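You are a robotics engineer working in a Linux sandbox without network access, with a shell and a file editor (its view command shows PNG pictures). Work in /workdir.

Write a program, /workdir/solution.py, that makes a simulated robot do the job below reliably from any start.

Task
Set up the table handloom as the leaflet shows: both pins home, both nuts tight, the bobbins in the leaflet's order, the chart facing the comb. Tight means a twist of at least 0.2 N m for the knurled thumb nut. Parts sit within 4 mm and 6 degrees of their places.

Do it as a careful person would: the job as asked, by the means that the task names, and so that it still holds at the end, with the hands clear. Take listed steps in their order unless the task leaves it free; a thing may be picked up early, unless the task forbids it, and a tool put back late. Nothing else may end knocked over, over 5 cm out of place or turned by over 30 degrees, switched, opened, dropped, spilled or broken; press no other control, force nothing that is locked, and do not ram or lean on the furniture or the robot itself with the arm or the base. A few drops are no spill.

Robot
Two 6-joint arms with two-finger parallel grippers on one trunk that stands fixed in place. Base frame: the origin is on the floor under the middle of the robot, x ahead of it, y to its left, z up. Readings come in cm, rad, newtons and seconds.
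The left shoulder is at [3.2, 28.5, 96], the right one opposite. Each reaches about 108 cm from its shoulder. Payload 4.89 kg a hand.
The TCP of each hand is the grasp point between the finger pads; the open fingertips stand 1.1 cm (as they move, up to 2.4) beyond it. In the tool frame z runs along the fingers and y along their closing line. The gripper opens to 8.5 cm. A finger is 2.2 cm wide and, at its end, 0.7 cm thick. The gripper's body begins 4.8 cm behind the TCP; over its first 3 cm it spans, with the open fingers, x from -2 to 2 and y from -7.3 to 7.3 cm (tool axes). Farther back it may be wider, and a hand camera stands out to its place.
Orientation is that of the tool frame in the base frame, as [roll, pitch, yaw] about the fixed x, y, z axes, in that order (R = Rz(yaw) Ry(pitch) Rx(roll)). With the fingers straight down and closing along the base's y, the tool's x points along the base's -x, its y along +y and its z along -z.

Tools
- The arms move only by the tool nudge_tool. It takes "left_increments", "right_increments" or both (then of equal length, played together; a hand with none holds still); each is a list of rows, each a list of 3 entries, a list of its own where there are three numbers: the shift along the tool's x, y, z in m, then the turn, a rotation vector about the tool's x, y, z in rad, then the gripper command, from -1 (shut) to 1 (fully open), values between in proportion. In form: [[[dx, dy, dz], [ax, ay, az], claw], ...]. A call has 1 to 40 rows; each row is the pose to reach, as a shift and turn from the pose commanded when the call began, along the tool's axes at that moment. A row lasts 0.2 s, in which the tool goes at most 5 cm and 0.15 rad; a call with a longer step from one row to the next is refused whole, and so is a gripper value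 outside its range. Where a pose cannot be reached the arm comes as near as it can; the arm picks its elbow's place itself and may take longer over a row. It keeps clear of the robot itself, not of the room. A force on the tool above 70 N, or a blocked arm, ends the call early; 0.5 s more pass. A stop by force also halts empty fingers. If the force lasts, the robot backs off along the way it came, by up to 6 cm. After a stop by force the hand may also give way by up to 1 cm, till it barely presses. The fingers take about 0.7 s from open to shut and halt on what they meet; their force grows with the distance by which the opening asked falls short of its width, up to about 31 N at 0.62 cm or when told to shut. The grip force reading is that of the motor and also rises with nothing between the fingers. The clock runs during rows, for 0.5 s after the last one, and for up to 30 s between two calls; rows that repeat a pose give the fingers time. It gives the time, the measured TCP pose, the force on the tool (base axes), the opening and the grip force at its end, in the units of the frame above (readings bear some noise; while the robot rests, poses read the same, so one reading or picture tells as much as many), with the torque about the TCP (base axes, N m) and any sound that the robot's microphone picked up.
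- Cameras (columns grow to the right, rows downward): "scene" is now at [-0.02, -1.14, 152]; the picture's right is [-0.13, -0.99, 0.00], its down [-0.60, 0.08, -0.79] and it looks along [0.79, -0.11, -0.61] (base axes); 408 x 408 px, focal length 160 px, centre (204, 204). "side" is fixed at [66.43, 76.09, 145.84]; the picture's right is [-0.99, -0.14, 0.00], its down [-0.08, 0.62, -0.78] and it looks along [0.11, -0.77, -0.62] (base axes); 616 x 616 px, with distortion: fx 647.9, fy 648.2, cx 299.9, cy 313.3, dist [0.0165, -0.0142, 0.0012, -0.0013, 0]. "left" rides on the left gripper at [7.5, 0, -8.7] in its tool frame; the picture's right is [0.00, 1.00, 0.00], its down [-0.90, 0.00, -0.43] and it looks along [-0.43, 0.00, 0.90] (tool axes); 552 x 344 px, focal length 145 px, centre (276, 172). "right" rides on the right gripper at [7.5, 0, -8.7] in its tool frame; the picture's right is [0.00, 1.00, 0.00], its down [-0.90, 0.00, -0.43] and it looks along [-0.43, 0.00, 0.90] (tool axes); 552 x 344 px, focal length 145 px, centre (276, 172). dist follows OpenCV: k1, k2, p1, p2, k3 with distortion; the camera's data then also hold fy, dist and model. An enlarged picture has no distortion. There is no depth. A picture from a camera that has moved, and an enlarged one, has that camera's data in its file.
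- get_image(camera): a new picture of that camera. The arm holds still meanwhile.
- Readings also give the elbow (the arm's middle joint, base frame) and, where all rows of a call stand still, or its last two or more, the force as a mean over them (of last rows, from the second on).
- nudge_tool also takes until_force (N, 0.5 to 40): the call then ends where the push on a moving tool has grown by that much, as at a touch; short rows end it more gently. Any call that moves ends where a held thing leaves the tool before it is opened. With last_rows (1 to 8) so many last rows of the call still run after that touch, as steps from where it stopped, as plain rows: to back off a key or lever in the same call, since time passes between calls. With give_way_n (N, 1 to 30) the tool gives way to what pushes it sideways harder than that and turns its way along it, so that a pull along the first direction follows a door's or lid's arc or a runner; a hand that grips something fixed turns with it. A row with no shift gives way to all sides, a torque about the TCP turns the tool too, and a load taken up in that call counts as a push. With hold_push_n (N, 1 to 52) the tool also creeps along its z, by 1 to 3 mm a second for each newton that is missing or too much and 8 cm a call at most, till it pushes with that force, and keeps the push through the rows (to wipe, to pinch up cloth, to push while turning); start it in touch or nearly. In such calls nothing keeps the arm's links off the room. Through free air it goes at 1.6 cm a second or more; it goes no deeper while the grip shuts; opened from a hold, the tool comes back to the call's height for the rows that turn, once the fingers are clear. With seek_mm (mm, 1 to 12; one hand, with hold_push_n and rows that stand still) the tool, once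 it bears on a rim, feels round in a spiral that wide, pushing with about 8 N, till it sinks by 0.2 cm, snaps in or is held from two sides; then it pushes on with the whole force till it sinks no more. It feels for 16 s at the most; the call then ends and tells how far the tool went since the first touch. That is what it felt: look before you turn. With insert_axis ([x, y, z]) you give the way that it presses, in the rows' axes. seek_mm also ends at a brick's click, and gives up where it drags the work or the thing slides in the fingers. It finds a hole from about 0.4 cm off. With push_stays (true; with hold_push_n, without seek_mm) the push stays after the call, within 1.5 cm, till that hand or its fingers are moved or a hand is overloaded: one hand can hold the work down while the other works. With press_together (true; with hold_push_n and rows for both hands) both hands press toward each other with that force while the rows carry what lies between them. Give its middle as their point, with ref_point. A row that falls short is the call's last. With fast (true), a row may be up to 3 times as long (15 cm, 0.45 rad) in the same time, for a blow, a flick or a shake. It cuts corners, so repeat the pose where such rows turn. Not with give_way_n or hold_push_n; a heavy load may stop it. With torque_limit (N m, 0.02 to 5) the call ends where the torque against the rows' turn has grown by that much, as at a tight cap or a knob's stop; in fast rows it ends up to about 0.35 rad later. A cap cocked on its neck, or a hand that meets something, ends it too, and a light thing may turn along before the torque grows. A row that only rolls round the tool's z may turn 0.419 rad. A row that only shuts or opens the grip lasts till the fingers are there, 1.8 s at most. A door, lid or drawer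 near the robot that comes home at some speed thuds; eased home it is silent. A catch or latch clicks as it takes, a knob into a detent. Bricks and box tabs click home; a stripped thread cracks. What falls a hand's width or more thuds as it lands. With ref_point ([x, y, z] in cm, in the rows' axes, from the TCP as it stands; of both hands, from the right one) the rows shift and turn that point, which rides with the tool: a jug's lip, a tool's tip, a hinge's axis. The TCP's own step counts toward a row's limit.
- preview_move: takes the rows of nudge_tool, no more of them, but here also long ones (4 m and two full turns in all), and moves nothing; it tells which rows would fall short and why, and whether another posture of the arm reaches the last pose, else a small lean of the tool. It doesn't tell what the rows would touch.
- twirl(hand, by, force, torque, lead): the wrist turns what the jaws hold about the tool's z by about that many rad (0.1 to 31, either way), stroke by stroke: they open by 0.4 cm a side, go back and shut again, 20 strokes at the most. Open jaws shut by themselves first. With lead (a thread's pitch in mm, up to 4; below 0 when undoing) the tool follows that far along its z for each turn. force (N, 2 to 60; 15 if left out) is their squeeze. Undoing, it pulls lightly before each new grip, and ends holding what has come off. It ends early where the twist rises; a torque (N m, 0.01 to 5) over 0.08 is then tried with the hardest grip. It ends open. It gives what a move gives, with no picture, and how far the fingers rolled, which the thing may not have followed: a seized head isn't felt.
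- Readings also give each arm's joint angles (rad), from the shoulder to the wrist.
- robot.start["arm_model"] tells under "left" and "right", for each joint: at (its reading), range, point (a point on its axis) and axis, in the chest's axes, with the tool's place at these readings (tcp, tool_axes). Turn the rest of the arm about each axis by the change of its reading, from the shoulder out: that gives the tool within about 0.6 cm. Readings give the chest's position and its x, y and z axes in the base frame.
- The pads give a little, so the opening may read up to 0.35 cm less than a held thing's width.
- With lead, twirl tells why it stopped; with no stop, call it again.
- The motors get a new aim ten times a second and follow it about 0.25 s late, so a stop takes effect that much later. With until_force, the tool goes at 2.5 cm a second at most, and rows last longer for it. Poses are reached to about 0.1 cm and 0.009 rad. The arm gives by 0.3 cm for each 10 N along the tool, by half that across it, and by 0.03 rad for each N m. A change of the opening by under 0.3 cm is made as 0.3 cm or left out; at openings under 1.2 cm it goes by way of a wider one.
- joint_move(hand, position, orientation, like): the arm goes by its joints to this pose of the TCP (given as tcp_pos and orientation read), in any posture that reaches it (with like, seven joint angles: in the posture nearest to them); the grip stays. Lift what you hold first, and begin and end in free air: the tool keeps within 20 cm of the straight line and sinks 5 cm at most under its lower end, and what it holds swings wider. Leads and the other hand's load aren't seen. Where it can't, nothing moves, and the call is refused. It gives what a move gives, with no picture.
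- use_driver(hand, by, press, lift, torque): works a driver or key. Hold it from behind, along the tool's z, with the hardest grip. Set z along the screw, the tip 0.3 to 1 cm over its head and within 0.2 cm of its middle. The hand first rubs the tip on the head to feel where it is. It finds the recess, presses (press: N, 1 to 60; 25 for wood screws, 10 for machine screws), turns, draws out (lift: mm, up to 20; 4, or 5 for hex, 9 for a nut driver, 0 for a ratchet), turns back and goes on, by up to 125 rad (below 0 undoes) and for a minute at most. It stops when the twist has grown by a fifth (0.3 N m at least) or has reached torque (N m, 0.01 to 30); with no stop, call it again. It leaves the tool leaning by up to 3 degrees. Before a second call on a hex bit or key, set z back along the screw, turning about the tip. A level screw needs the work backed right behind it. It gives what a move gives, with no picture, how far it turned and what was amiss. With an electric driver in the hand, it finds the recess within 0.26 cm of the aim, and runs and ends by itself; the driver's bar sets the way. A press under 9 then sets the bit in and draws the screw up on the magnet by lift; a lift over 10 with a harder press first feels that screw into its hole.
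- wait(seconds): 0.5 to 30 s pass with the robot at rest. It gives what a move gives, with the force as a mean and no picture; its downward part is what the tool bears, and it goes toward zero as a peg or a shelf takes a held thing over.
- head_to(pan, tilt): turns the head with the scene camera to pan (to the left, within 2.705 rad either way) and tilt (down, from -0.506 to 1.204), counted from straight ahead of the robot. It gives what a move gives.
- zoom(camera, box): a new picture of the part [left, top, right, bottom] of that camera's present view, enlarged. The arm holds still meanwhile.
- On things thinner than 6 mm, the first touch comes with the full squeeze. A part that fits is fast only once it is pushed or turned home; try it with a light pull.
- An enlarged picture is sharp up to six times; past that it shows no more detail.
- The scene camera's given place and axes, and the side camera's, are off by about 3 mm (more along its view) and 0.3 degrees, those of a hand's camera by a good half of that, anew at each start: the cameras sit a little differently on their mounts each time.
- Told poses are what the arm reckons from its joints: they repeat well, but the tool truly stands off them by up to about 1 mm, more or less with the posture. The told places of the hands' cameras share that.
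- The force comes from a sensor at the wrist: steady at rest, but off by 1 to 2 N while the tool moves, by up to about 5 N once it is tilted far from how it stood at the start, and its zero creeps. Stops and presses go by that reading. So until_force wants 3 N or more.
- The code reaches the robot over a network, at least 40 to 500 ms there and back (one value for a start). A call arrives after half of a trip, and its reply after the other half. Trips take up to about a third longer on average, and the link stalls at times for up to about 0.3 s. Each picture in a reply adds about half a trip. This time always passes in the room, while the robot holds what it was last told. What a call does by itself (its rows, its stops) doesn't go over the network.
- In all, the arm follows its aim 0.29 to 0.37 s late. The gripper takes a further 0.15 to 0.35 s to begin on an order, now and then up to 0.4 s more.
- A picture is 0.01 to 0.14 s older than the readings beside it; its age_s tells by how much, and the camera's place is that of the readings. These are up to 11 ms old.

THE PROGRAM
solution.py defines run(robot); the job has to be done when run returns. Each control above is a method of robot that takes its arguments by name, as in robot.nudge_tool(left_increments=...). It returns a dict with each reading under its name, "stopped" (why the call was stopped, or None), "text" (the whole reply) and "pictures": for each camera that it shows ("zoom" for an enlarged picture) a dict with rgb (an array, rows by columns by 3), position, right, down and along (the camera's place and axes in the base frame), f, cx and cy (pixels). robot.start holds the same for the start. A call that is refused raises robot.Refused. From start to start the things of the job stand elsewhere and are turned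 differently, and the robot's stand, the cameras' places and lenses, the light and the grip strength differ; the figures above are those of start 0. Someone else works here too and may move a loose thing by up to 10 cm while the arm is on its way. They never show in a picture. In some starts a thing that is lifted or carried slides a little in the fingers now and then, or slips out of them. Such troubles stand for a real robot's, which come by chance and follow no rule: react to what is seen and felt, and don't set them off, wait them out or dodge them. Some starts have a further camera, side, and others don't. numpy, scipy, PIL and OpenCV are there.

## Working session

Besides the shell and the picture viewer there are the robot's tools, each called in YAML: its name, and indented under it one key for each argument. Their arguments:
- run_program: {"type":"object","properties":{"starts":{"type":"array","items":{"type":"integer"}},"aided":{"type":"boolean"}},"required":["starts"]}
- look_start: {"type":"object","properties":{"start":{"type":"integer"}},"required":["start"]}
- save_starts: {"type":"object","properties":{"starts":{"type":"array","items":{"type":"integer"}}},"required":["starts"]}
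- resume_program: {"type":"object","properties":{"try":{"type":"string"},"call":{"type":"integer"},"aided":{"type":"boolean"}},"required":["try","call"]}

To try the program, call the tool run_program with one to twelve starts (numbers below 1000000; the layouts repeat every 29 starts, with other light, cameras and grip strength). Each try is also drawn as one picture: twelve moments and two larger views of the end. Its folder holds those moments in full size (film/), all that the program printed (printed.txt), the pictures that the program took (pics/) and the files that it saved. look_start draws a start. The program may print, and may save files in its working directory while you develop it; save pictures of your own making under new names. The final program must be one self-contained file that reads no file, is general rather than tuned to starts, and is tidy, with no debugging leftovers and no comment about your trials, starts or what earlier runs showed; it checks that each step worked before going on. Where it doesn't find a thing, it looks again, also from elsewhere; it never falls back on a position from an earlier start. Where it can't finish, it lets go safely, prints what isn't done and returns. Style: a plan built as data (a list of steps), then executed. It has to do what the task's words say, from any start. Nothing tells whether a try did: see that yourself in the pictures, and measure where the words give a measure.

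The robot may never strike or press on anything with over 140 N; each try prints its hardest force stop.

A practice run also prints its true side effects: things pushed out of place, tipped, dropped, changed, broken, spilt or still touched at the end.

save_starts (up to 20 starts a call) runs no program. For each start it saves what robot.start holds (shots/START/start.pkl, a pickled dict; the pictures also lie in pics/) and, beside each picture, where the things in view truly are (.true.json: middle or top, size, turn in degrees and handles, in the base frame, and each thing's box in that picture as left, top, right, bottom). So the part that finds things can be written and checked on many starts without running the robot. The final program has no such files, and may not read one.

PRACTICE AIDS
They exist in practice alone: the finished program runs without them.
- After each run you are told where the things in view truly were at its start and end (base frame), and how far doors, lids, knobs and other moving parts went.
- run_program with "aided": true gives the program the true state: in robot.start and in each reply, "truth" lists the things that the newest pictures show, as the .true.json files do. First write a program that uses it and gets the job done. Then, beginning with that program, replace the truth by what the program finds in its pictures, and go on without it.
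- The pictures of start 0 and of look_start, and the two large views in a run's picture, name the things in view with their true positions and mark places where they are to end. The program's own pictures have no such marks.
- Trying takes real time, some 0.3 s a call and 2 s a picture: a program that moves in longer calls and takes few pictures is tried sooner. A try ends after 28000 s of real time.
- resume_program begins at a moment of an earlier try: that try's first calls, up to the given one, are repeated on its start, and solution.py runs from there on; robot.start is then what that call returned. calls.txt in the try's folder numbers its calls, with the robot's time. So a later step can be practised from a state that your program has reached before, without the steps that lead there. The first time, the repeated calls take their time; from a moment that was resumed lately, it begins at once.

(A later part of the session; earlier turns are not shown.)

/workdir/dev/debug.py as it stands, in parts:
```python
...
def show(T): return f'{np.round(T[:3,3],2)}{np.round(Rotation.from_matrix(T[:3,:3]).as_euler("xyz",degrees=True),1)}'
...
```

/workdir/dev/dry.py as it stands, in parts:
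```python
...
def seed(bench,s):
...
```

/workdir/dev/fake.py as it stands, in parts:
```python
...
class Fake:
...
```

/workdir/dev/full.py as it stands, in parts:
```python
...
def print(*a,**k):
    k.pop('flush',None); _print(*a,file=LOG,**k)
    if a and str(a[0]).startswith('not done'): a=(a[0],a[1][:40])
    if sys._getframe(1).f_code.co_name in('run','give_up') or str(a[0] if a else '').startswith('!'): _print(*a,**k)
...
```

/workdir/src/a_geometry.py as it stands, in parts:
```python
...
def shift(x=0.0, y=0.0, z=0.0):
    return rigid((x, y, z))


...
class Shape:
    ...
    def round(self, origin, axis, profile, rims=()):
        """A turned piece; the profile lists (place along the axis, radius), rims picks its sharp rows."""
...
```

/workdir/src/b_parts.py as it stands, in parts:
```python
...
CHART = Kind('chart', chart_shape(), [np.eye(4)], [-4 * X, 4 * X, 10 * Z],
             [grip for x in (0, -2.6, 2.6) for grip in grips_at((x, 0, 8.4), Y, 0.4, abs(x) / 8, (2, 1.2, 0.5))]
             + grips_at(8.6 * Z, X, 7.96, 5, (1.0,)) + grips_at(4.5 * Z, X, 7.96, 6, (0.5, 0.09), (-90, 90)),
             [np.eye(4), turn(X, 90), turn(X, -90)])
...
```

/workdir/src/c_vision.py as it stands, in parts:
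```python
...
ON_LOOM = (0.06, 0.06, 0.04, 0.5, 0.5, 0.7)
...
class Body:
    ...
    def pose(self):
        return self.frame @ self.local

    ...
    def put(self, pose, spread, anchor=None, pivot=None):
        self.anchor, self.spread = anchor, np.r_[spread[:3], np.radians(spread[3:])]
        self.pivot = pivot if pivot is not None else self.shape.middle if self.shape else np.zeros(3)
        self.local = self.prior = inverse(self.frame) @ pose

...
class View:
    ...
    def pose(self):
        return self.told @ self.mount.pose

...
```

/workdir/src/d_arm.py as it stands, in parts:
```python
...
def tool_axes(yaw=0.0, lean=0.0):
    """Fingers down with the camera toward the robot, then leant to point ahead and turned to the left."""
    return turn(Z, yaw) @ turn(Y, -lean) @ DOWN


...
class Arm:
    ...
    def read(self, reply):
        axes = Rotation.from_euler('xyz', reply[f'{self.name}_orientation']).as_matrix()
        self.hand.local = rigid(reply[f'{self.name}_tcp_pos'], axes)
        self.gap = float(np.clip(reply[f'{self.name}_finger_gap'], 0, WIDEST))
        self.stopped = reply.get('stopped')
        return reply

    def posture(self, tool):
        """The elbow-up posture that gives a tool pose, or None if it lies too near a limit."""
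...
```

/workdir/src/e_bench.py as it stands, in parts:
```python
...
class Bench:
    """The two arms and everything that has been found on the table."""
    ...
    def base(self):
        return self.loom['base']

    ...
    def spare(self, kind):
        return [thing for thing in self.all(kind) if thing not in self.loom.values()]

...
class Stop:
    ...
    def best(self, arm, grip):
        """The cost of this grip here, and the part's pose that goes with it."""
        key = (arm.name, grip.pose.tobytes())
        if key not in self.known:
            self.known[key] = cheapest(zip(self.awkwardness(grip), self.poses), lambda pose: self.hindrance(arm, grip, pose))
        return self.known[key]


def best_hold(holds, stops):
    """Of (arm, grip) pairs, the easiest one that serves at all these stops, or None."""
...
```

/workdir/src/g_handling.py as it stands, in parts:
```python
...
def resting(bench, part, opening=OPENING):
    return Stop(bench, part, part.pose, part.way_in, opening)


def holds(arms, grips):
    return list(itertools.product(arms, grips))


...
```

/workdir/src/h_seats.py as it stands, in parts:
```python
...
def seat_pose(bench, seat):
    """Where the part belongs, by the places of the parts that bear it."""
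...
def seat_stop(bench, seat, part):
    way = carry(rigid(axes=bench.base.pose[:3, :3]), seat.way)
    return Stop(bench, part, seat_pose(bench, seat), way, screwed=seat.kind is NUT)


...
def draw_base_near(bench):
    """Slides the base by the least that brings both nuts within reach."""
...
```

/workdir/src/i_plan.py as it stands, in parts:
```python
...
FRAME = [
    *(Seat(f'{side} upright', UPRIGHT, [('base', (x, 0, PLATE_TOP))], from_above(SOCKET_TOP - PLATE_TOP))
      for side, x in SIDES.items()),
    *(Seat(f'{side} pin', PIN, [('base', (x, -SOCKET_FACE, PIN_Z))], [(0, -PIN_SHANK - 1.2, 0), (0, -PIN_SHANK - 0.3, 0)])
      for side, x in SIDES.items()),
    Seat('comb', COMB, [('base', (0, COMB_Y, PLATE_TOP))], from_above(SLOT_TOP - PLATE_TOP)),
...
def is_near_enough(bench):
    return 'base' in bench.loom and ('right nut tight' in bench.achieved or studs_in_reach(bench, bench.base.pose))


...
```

```bash
cd /workdir; dev/L 022_start308 "== put the chart" 60 210; echo; echo; dev/L 022_start311 "== put the chart" 45 210
```

```text
== put the chart in place call 131 t234.8 cpu48
 > close_in t234.8 left
  fit21 chart 0.67/1.2 d[-0.11  0.01 -0.04][-0.   0.1 -0. ]
  t249.6 left -> [77.19 34.56 83.39][179.9 -15.  -92.3] err[ 0.01 -0.02 -0.01] F[-0.5, 0.8, 0.4] gap1.76 
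 > find_in_hand t253.7 left
  find_in_hand chart None support 0.76 moved [0.05 0.04 0.03] 0.8deg [0.76 0.76 0.54 0.49 0.47 0.52 0.51]
  pic22
 > line_up t253.7 left chart
  fit23 base 0.66/5.9 d[-0.11  0.06  0.03][-0.  -0.1  0. ]; chart 0.84/5.8 d[-0.08  0.02  0.  ][-0.3 -0.  -0.2]
 > find_in_hand t261.7 left
  find_in_hand chart None support 0.84 moved [ 0.  0. -0.] 0.0deg [0.84 0.83 0.84 0.52 0.51 0.51 0.47]
  t267.7 left -> [84.86 -1.09 84.37][179.5 -15.  -80.6] err[0.03 0.03 0.19] F[-0.3, 0.4, 4.2] gap0.4 
  fit24 base 0.64/7.3 d[ 0.02 -0.06 -0.01][ 0.  -0.  -0.1]; chart 0.66/6.3 d[ 0.42 -0.01 -0.35][-0.6 -2.1 -2.1]
  is_seated chart False support 0.78 moved [-0.05 -0.01  0.33] 7.0deg [0.68 0.61 0.57 0.48 0.5  0.78 0.45]
put the chart in place: the chart is not in its seat
== find the parts and read the leaflet call 152 t273.3 cpu51
== put the chart in place call 168 t284.9 cpu53
  fit25 base 0.65/7.6 d[ 0.07 -0.14 -0.1 ][-0.   0.1  0. ]; chart 0.64/6.6 d[ 0.04 -0.06 -0.1 ][-2.8 -0.  -2.8]
  is_seated chart False support 0.78 moved [-0.04  0.02  0.18] 3.2deg [0.63 0.64 0.56 0.51 0.5  0.78 0.51]
 > close_in t297.9 left
  fit26 chart 0.72/1.3 d[-0.2   0.32  0.29][ 0.9  0.6 -0.4]
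  t312.6 left -> [85.57 -0.68 84.72][-173.1   28.9  102.6] err[ 0.    0.01 -0.07] F[0.5, 0.9, 1.1] gap1.8 
 > find_in_hand t317.6 left
  find_in_hand chart None support 0.69 moved [ 0.09 -0.18 -0.18] 1.4deg [0.69 0.67 0.58 0.58 0.45 0.45 0.47]
  pic27
 > line_up t317.6 left chart
  fit28 base 0.20/6.8 d[-0.36 -0.03  0.11][-0.1 -0.2 -0.7]; chart 0.69/6.1 d[-0.06  0.12 -0.13][ 0.2 -0.  -0.1]
put the chart in place: the base is not where it was
== find the parts and read the leaflet call 187 t320.8 cpu55
! lost base 0.04/7.0 at [79.19 -2.13 76.54]
! lost bobbin 0.15/7.4 at [69.44 31.44 76.38]
! lost bobbin 0.16/7.7 at [70.09 40.21 76.43]
! lost bobbin 0.17/7.3 at [69.86 35.85 76.36]
== stand the base within reach call 231 t369.9 cpu78
 > lay_down t369.9 left
 > set_down t369.9 left
  t393.0 left -> [85.63 -0.68 84.81][-172.2   27.9  103. ] err[0.03 0.   0.04] F[0.4, 0.6, 1.2] gap0.4 
stand the base within reach: the base cannot be brought within reach
== find the parts and read the leaflet call 236 t397.7 cpu79
! lost chart 0.28/7.3 at [85.21 -0.32 80.69]
== stand the base within reach call 252 t404.8 cpu84
stand the base within reach: the base cannot be brought within reach
== find the parts and read the leaflet call 252 t404.8 cpu84
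== stand the base within reach call 266 t404.8 cpu86
stand the base within reach: the base cannot be brought within reach
== find the parts and read the leaflet call 266 t404.8 cpu86
== stand the base within reach call 280 t404.8 cpu87
stand the base within reach: the base cannot be brought within reach
== find the parts and read the leaflet call 280 t404.8 cpu87
== stand the base within reach call 294 t404.8 cpu89
stand the base within reach: the base cannot be brought within reach
== find the parts and read the leaflet call 294 t404.8 cpu89
! lost bobbin 0.30/4.7 at [83.2  25.7  74.63]
== stand the base within reach call 308 t404.8 cpu91
stand the base within reach: the base cannot be brought within reach
== find the parts and read the leaflet call 308 t404.8 cpu91
not done: stand the base within reach; put the chart in place; put the lower beam in place; put the front rod in place; put the back rod in place; put the upper beam in place; put the head rail in place; put th
end call 324 t459.3 cpu93


== put the chart in place call 146 t269.0 cpu40
 > close_in t269.0 left
  fit24 chart 0.72/1.2 d[-0.02 -0.07  0.01][-0.   0.1  0.1]
  t285.4 left -> [82.71 24.69 84.04][179.9  30.   88.4] err[-0.    0.04 -0.03] F[-0.5, 0.7, 1.5] gap1.76 
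 > find_in_hand t289.2 left
  find_in_hand chart None support 0.72 moved [ 0.07  0.04 -0.02] 0.9deg [0.72 0.72 0.68 0.52 0.5  0.45]
  pic25
 > line_up t289.2 left chart
   at [82.78 24.73 87.03][179.8  29.6  88.3] [ 1.21  1.94 -0.51 -1.72] ['load/tray 1.74']
   at [ 88.11 -11.92  89.96][-179.3   30.    99. ] None []
   at [82.78 24.73 87.03][179.8  29.6  88.3] [ 1.21  1.94 -0.51 -1.72] ['load/tray 1.74']
   at [ 88.11 -11.92  89.96][-179.3   30.    99. ] None []
! back out left [82.78 24.73 87.03][179.8  29.6  88.3]
  t298.0 left -> [82.85 27.69 92.25][179.8  29.6  88.3] err[-0.01  0.01 -0.01] F[-0.2, 0.6, 0.7] gap0.4 
   at [82.84 27.7  92.24][179.8  29.6  88.3] [ 1.15  1.81 -0.51 -1.77] []
   at [ 88.11 -11.92  89.96][-179.3   30.    99. ] None []
put the chart in place: the left hand has no clear way
== find the parts and read the leaflet call 157 t298.0 cpu49
== put the chart in place call 175 t307.7 cpu50
 > lay_down t307.7 left
 > hand_over t307.7 left
 > lay_down t307.7 left
 > lay_down t307.7 left
 > hand_over t307.7 left
 > lay_down t307.7 left
 > lay_down t307.7 left
 > hand_over t307.7 left
 > lay_down t307.7 left
 > lay_down t307.7 left
 > hand_over t307.7 left
 > lay_down t307.7 left
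 > lay_down t307.7 left
 > hand_over t307.7 left
 > lay_down t307.7 left
 > lay_down t307.7 left
 > hand_over t307.7 left
 > lay_down t307.7 left
 > lay_down t307.7 left
 > hand_over t307.7 left
 > lay_down t307.7 left
 > lay_down t307.7 left
 > hand_over t307.7 left
 > lay_down t307.7 left
 > lay_down t307.7 left
 > hand_over t307.7 left
```

```bash
cd /workdir; cat dev/base.py dev/dry.py dev/d3.py dev/d2.py dev/fake.py
```

```text
import sys,glob,os
sys.path.insert(0,'/workdir/dev')
for _f in sorted(glob.glob('/workdir/src/*.py'))+['/workdir/dev/debug.py']: exec(compile(open(_f).read(),_f,'exec'),globals())
from geo import hcat,vcat,save,ortho
def small(a,s): return cv2.resize(a,None,fx=s,fy=s,interpolation=cv2.INTER_AREA)
class Replay:
    def __init__(s,f): s.start,s.log=pickle.load(open(f,'rb')); s.i=0
    def __getattr__(s,name):
        def call(**k):
            n,_,r=s.log[s.i]; s.i+=1; assert n==name,(n,name,s.i)
            return dict(r,pictures={c:dict(p,rgb=cv2.imdecode(p['rgb'],-1)) for c,p in r['pictures'].items()})
        return call
def logged_views(run):
    """bench restored from state.pkl, and the views of the log (tiles joined)"""
    rp=Replay(f'/workdir/runs/{run}/log.pkl'); bench=Bench(rp); restore(bench,pickle.load(open(f'/workdir/runs/{run}/state.pkl','rb')))
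    cams={c.name:c for c in [a.camera for a in bench.arms]+[bench.head]}; groups=[]
    for n,k,r in rp.log:
        if n=='nudge_tool':
            for a in bench.arms: a.read(r)
            groups.append(None)
        if n=='zoom':
            p=dict(r['pictures']['zoom']); p['rgb']=cv2.imdecode(p['rgb'],-1)
            if groups[-1] and groups[-1][0]==k['camera'] and abs(groups[-1][1][0]['f']-p['f'])<1: groups[-1][1].append(p)
            else: groups.append((k['camera'],[p],bench.limbs()))
    views=[]
    for cam,tiles,limbs in filter(None,groups):
        cols=sum(abs(t['cy']-tiles[0]['cy'])<5 for t in tiles)
        rgb=joined([joined([t['rgb'] for t in tiles[i:i+cols]],1) for i in range(0,len(tiles),cols)],0)
        views.append(View(dict(tiles[0],rgb=rgb),cams[cam].mount,limbs)); views[-1].name=cam
    return bench,views,rp.start.get('truth')
def errors(bench,truth):
    out=[]
    for t in truth:
        c=np.array(t['centre']); b=min((b for b in bench.things if b.kind not in(HOLDER,RACK)),key=lambda b:np.linalg.norm(b.middle-c)); out.append((b.name,b.middle-c))
    return out
import re,json
def layouts():
    out={}
    for blk in open('/workdir/dev/summ.txt').read().split('== ')[1:]:
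        L=blk.strip().split('\n'); s=int(L[0].split()[0]); items=[]
        for l in L[1:]:
            m=re.match(r'\s*(.*?) (\[.*?\]) (\[.*?\]) (\S+) (\S+) ',l+' ')
            items.append((m[1],np.array(json.loads(m[2])),float(m[4]),float(m[5])))
        if s<29: out[s]=items
    return out
def frames(items):
    g=lambda n:[i for i in items if n in i[0]]
    b=g('base')[0]; B=shift(*b[1][:2],74)@turn(Z,b[2])
    c,e=g('cream')[0][1],g('green')[0][1]; L=shift(*((c+e)/2)[:2],74)@turn(Z,heading(e-c))
    return B,L
exec(open('/workdir/dev/base.py').read())
from fake import Fake
import warnings; warnings.simplefilter('ignore')
os.chdir('/tmp'); LAY=layouts()
class V: mount=None
Bench.look=Bench.watch=lambda *a,**k:[V]
def adjust(free,seen,*a,**k):
    for t in seen: t.support=0.8; t.shown=1
def is_seated(bench,seat,part,views,*a):
    part.support=.8; part.put(seat_pose(bench,seat)@shift(z=THREAD_HEIGHT*(seat.kind is NUT and f'{seat.name} tight' not in bench.achieved)),ON_LOOM,bench.base,np.zeros(3)); bench.loom[seat.name]=part; return True
Camera.picture=lambda *a:None
View=lambda *a:V
Arm.move=_move
def seed(bench,s):
    items=LAY[s]; B,L=frames(items); R=B@shift(31.9,0,0)@turn(Z,2)
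    def add(kind,pose): bench.things.append(Body(pose,ON_TABLE,kind.shape,kind.name,kind)); return bench.things[-1]
    bench.loom['base']=add(BASE,B); add(HOLDER,L); add(RACK,R); add(LEAFLET,B@shift(-12,19,0)@turn(Z,-8))
    for x in(4.5,-8.5): add(UPRIGHT,L@shift(x,16.23,.6))
    for x in(8.5,-5): add(PIN,L@shift(x,-6.3,1.4)@turn(Z,90))
    add(COMB,L@shift(7.5,7.73,.6)); add(CHART,L@shift(-6.03,7.73,.6))
    for x in(-2.03,10.5): add(NUT,L@shift(x,13.74,.6))
    bench.wanted=np.random.rand(6,3)
    for x,c in zip((-11,-6.6,-2.2,2.2,6.6,11),(1,3,5,0,2,4)): add(BOBBIN,L@shift(x,0,.6)).colour=bench.wanted[c]
    for kind,name,xs in((RAIL,'rail',[-10]),(BEAM,'beam',[-5,0]),(ROD,'rod',[4.5,8.5])):
        got=[i for i in items if name in i[0]]
        for i in got: add(kind,shift(*i[1])@turn(Z,i[2])@turn(X,i[3] if kind is RAIL else 0)@shift(*-kind.shape.middle))
        for x in xs[::-1]+[13,17,21]:
            p=R@shift(x,0,1.6-kind.shape.low[2])@turn(Z,90)
            if len(bench.all(kind))<len(xs) and bench.room([(kind.shape,p)],[(t.shape,t.pose) for t in bench.things[4:]],1)>=1: add(kind,p)
    bench.achieved|={'calibrated'}
for name in('lay_down','hand_over','draw_base_near'):
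    def wrap(f,name=name):
        def g(*a,**k):
            b=a[0].base.pose.copy(); r=f(*a,**k); print(' ',name,a[1].name if len(a)>1 else show(inverse(b)@a[0].base.pose),bool(r),end=';'); return r
        return g
    globals()[name]=wrap(globals()[name])
PLAN[2]=PLAN[2]._replace(act=draw_base_near)
def dry(s):
    f=Fake(s); bench=Bench(f); seed(bench,s); f.width=lambda h:bench.arms[h=='right'].grasp
    for a in bench.arms: a.hand.local=shift(78,27*a.side,110)@tool_axes(0,10); f.r[a.name+'_tcp_pos']=a.pose[:3,3]; f.r[a.name+'_orientation']=Rotation.from_matrix(a.pose[:3,:3]).as_euler('xyz')
    bench.achieved.add('surveyed'); t0=time.process_time(); print('==',s,end=' ')
    for step in PLAN:
        if not step.is_done(bench):
            t=time.process_time()
            try: step.act(bench)
            except Trouble as e: print('TROUBLE',step.name,e); break
            if time.process_time()-t>8: print(' slow',step.name,round(time.process_time()-t),end=';')
    print(' robot',f.r['time_s'],'cpu',round(time.process_time()-t0),flush=True)
    return bench
if __name__=='__main__':
    for s in sys.argv[1:]: dry(int(s))
# dry run from a saved state: d3.py run call
__name__='x'
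exec(open('/workdir/dev/d2.py').read())
_pick=pick
def pick(bench,arm,grip,source):
    print(f'  pick {source.part.name} {arm.name} w{grip.width} cost{grip.cost:.1f} open{source.opening} {show(source.best(arm,grip)[1]@grip.pose)}',flush=True); _pick(bench,arm,grip,source)
def load_state(run,call):
    f=Fake(int(run.split('start')[1])%29); bench=Bench(f); restore(bench,pickle.load(open(f'/workdir/runs/{run}/state_{call}.pkl','rb')),poses=True)
    f.width=lambda h:bench.arms[h=='right'].grasp
    for a in bench.arms: f.r[a.name+'_tcp_pos']=a.pose[:3,3]; f.r[a.name+'_orientation']=Rotation.from_matrix(a.pose[:3,:3]).as_euler('xyz'); f.r[a.name+'_finger_gap']=a.gap
    bench.achieved.add('surveyed'); return bench
def steps(bench,n=1):
    for step in undone(bench)[:n]:
        t=time.process_time()
        try: step.act(bench); print('\n ok',step.name,round(time.process_time()-t))
        except Trouble as e: print('\n TROUBLE',step.name,e,round(time.process_time()-t)); return False
    return True
if len(sys.argv)>2 and 'start' in sys.argv[1]: steps(load_state(sys.argv[1],int(sys.argv[2])),int(sys.argv[3]) if len(sys.argv)>3 else 1)
__name__='x'
exec(open('/workdir/dev/dry.py').read())
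def explain(bench,stop,arm,grips,n=6):
    names=['room']+[t.name for t in bench.things if t is not stop.part]
    opts=sorted(((a+g.cost,i,j) for i,g in enumerate(grips) for j,a in enumerate(stop.awkwardness(g))))[:n]
    for a,i,j in opts:
        g=grips[i]; tool=stop.poses[j]@g.pose; out=[]
        for tn,t,gap in [('at',tool,g.width+OPENING),('off',stand_off(arm,tool),g.width+OPENING),('hov',shift(*stop.way[0])@tool,g.width)] if len(stop.way) else []:
            if not arm.posture(t): out.append(tn+' unreach'); continue
            for mn,m in zip(['hand','wrist','fore'],arm.limbs(t,gap)):
                for nm,o in zip(names,bench.obstacles(stop.part)):
                    r=Bench.room([m],[o],0.3)
                    if r<0.3: out.append(f'{tn}:{mn}/{nm} {r:.2f}')
        print('  ',arm.name,round(a,2),show(tool),round(stop.hindrance(arm,g,stop.poses[j]),2),out)
# kinematic dry run without pictures
import numpy as np,pickle
from scipy.spatial.transform import Rotation
class Fake:
    class Refused(Exception): pass
    def __init__(s,start): s.start=pickle.load(open(f'/workdir/shots/{start}/start.pkl','rb')); s.r=dict(s.start); s.r['stopped']=None; s.r['text']=''; s.tw=0; s.width=lambda h:0
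    def twirl(s,hand,by,**k):
        s.tw+=by; t=s.tw>39; s.r['time_s']+=9
        if s.tw>42: s.tw=0
        s.r[hand+'_finger_gap']=4.0; s.r[hand+'g']=0
        return dict(s.r,stopped='the twist' if t else None,**{'fingers rolled':0.01 if t else by})
    def nudge_tool(s,**k):
        for h in('left','right'):
            rows=k.get(h+'_increments')
            if not rows: continue
            assert len(rows)<=40
            p=np.zeros(3);q=Rotation.identity()
            for d,a,g in rows:
                assert np.linalg.norm(np.array(d)-p)<=.05 and (Rotation.from_rotvec(a)*q.inv()).magnitude()<=.15 and -1<=g<=1
                p=np.array(d);q=Rotation.from_rotvec(a)
            R=Rotation.from_euler('xyz',s.r[h+'_orientation'])
            s.r[h+'_tcp_pos']=np.array(s.r[h+'_tcp_pos'])+100*R.apply(p); s.r[h+'_orientation']=(R*q).as_euler('xyz')
            key=h+'g'
            if g>-1: s.r[h+'_finger_gap']=(g+1)*4.25
            elif s.r.get(key,1)>-1: s.r[h+'_finger_gap']=s.width(h)
            s.r[key]=g; s.r['time_s']=round(s.r['time_s']+.2*len(rows)+.7,1)
        return dict(s.r)
```

```bash
cd /workdir; cat > dev/d5.py <<'E'
# reach of the chart's seat on all layouts
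__name__='x'
exec(open('/workdir/dev/d2.py').read())
seat=next(s for s in FRAME if s.name=='chart')
for s in range(29):
    f=Fake(s); bench=Bench(f); seed(bench,s); f.width=lambda h:bench.arms[h=='right'].grasp
    for a in bench.arms: a.hand.local=shift(78,27*a.side,110)@tool_axes(0,10); f.r[a.name+'_tcp_pos']=a.pose[:3,3]; f.r[a.name+'_orientation']=Rotation.from_matrix(a.pose[:3,:3]).as_euler('xyz')
    if not is_near_enough(bench): draw_base_near(bench)
    for st in FRAME[:5]:
        p=bench.spare(st.kind)[0]; p.put(seat_pose(bench,st),ON_LOOM,bench.base); bench.loom[st.name]=p
    part=bench.spare(CHART)[0]; goal=seat_stop(bench,seat,part); h=best_hold(holds(bench.arms,CHART.grips),[goal,resting(bench,part)])
    if not h: print(s,'none'); continue
    tool=goal.best(*h)[1]@h[1].pose
    print(s,bench.base.pose[:2,3].round(),h[0].name,show(tool),'cost',round(goal.best(*h)[0],2),np.array(h[0].posture(shift(*goal.way[0])@tool)[:4]),flush=True)
E
time python3 dev/d5.py
```

```text
0 [80. -7.] left [86.19 -4.29 84.59][180.  15.  90.] cost 1.52 [ 0.38  1.65 -0.25 -1.25]
  draw_base_near [-0.17 -2.49  0.  ][0. 0. 0.] False;1 [84. -2.] left [89.19  1.1  84.59][180.  15.  94.] cost 1.5 [ 0.37  1.64 -0.25 -1.24]
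  draw_base_near [-0.97 -1.52  0.  ][0. 0. 3.] False;2 [84. -1.] left [89.39  1.9  84.59][180.  15.  92.] cost 1.55 [ 0.35  1.63 -0.25 -1.29]
3 [75. -4.] left [80.59 -4.68 84.59][-180.  -15. -102.] cost 0.86 [ 0.7   1.75 -0.26  1.7 ]
  draw_base_near [ 1.5 -2.   0. ][ 0.  0. -3.] False;4 [84.  1.] left [89.62  3.7  84.59][-180.   15.   87.] cost 1.64 [ 0.34  1.59 -0.26 -1.4 ]
5 [80. -8.] left [85.59 -8.49 84.55][180.  30.  86.] cost 1.77 [ 0.49  1.79 -0.51 -1.31]
6 [72. -6.] left [77.67 -6.9  84.61][-180.    0.  -95.] cost 0.85 [0.63 1.67 0.   1.93]
7 [73.  4.] left [78.99  3.8  84.61][180.   0.  92.] cost 0.53 [ 0.91  1.8   0.   -1.22]
8 [79.  8.] left [84.67  8.3  84.61][180.   0. -85.] cost 0.75 [0.71 1.71 0.   1.91]
  draw_base_near [-1.13 -1.41  0.  ][0. 0. 3.] False;9 [82. -7.] left [87.41 -6.31 84.55][180.  30.  98.] cost 1.31 [ 0.62  1.97 -0.48 -1.1 ]
10 [ 78. -11.] left [83.78 -8.49 84.59][180.  15.  88.] cost 1.56 [ 0.37  1.65 -0.25 -1.23]
11 [76. -1.] left [81.74 -2.09 84.59][-180.  -15.  -99.] cost 0.8 [ 0.73  1.77 -0.26  1.72]
12 [80. -7.] left [85.99 -6.4  84.55][180.  30.  90.] cost 1.47 [ 0.61  1.88 -0.5  -1.26]
13 [72. -7.] left [77.59 -5.91 84.59][-180.   15.  100.] cost 0.56 [ 0.96  1.99 -0.22 -1.01]
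14 [77.  3.] left [82.49  2.9  84.61][180.   0. -90.] cost 0.76 [0.69 1.7  0.   1.89]
  draw_base_near [-0.45 -1.02  0.  ][0. 0. 0.] False;15 [82. -3.] left [87.82 -0.7  84.59][-180.   15.   87.] cost 1.63 [ 0.34  1.6  -0.26 -1.35]
  draw_base_near [-1.65 -5.13  0.  ][0. 0. 9.] False;16 [82. -7.] left [87.13 -3.71 84.59][180.  15.  95.] cost 1.49 [ 0.37  1.67 -0.24 -1.17]
17 [ 77. -11.] left [ 82.79 -10.89  84.59][180.  15.  90.] cost 1.57 [ 0.35  1.66 -0.24 -1.16]
18 [79. -2.] left [84.59 -1.11 84.59][180. -15. -80.] cost 0.86 [ 0.72  1.86 -0.23  2.05]
  draw_base_near [-0.  -1.5  0. ][0. 0. 3.] False;19 [84. -2.] left [89.34  1.4  84.59][180.  15.  93.] cost 1.55 [ 0.35  1.63 -0.25 -1.27]
20 [76. -2.] left [81.19 -2.   84.61][180.   0. -90.] cost 0.95 [0.6  1.65 0.   1.95]
  draw_base_near [ 1.23 -6.46  0.  ][ 0.  0. 12.] False;21 [ 82. -13.] left [ 87.77 -12.21  84.55][-180.   30.  100.] cost 1.82 [ 0.36  1.89 -0.45 -0.99]
22 [79. -2.] left [84.95 -0.8  84.59][180. -15. -84.] cost 0.93 [ 0.68  1.82 -0.24  1.97]
  draw_base_near [ 1.74 -5.1   0.  ][ 0.  0. 12.] False;23 [ 84. -15.] left [ 89.99 -15.36  84.49][180.  45. 105.] cost 2.59 [ 0.43  2.23 -0.63 -0.82]
24 [74.  2.] left [80.09  2.   84.61][-180.    0.  -92.] cost 0.53 [0.8  1.75 0.   1.87]
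25 [80. -2.] left [86.19 -1.89 84.59][180. -15. -90.] cost 1.29 [ 0.49  1.7  -0.25  1.87]
26 [73.  7.] left [78.49  6.4  84.61][180.   0.  88.] cost 0.55 [ 0.99  1.84  0.   -1.32]
27 [80.  4.] left [85.29  3.71 84.59][-180.  -15.  -93.] cost 0.84 [ 0.72  1.78 -0.26  1.75]
28 [74. -2.] left [79.39 -2.3  84.61][-180.    0.  -92.] cost 0.72 [0.7  1.71 0.   1.92]
real	0m14.018s
user	0m12.479s
sys	0m0.281s
```

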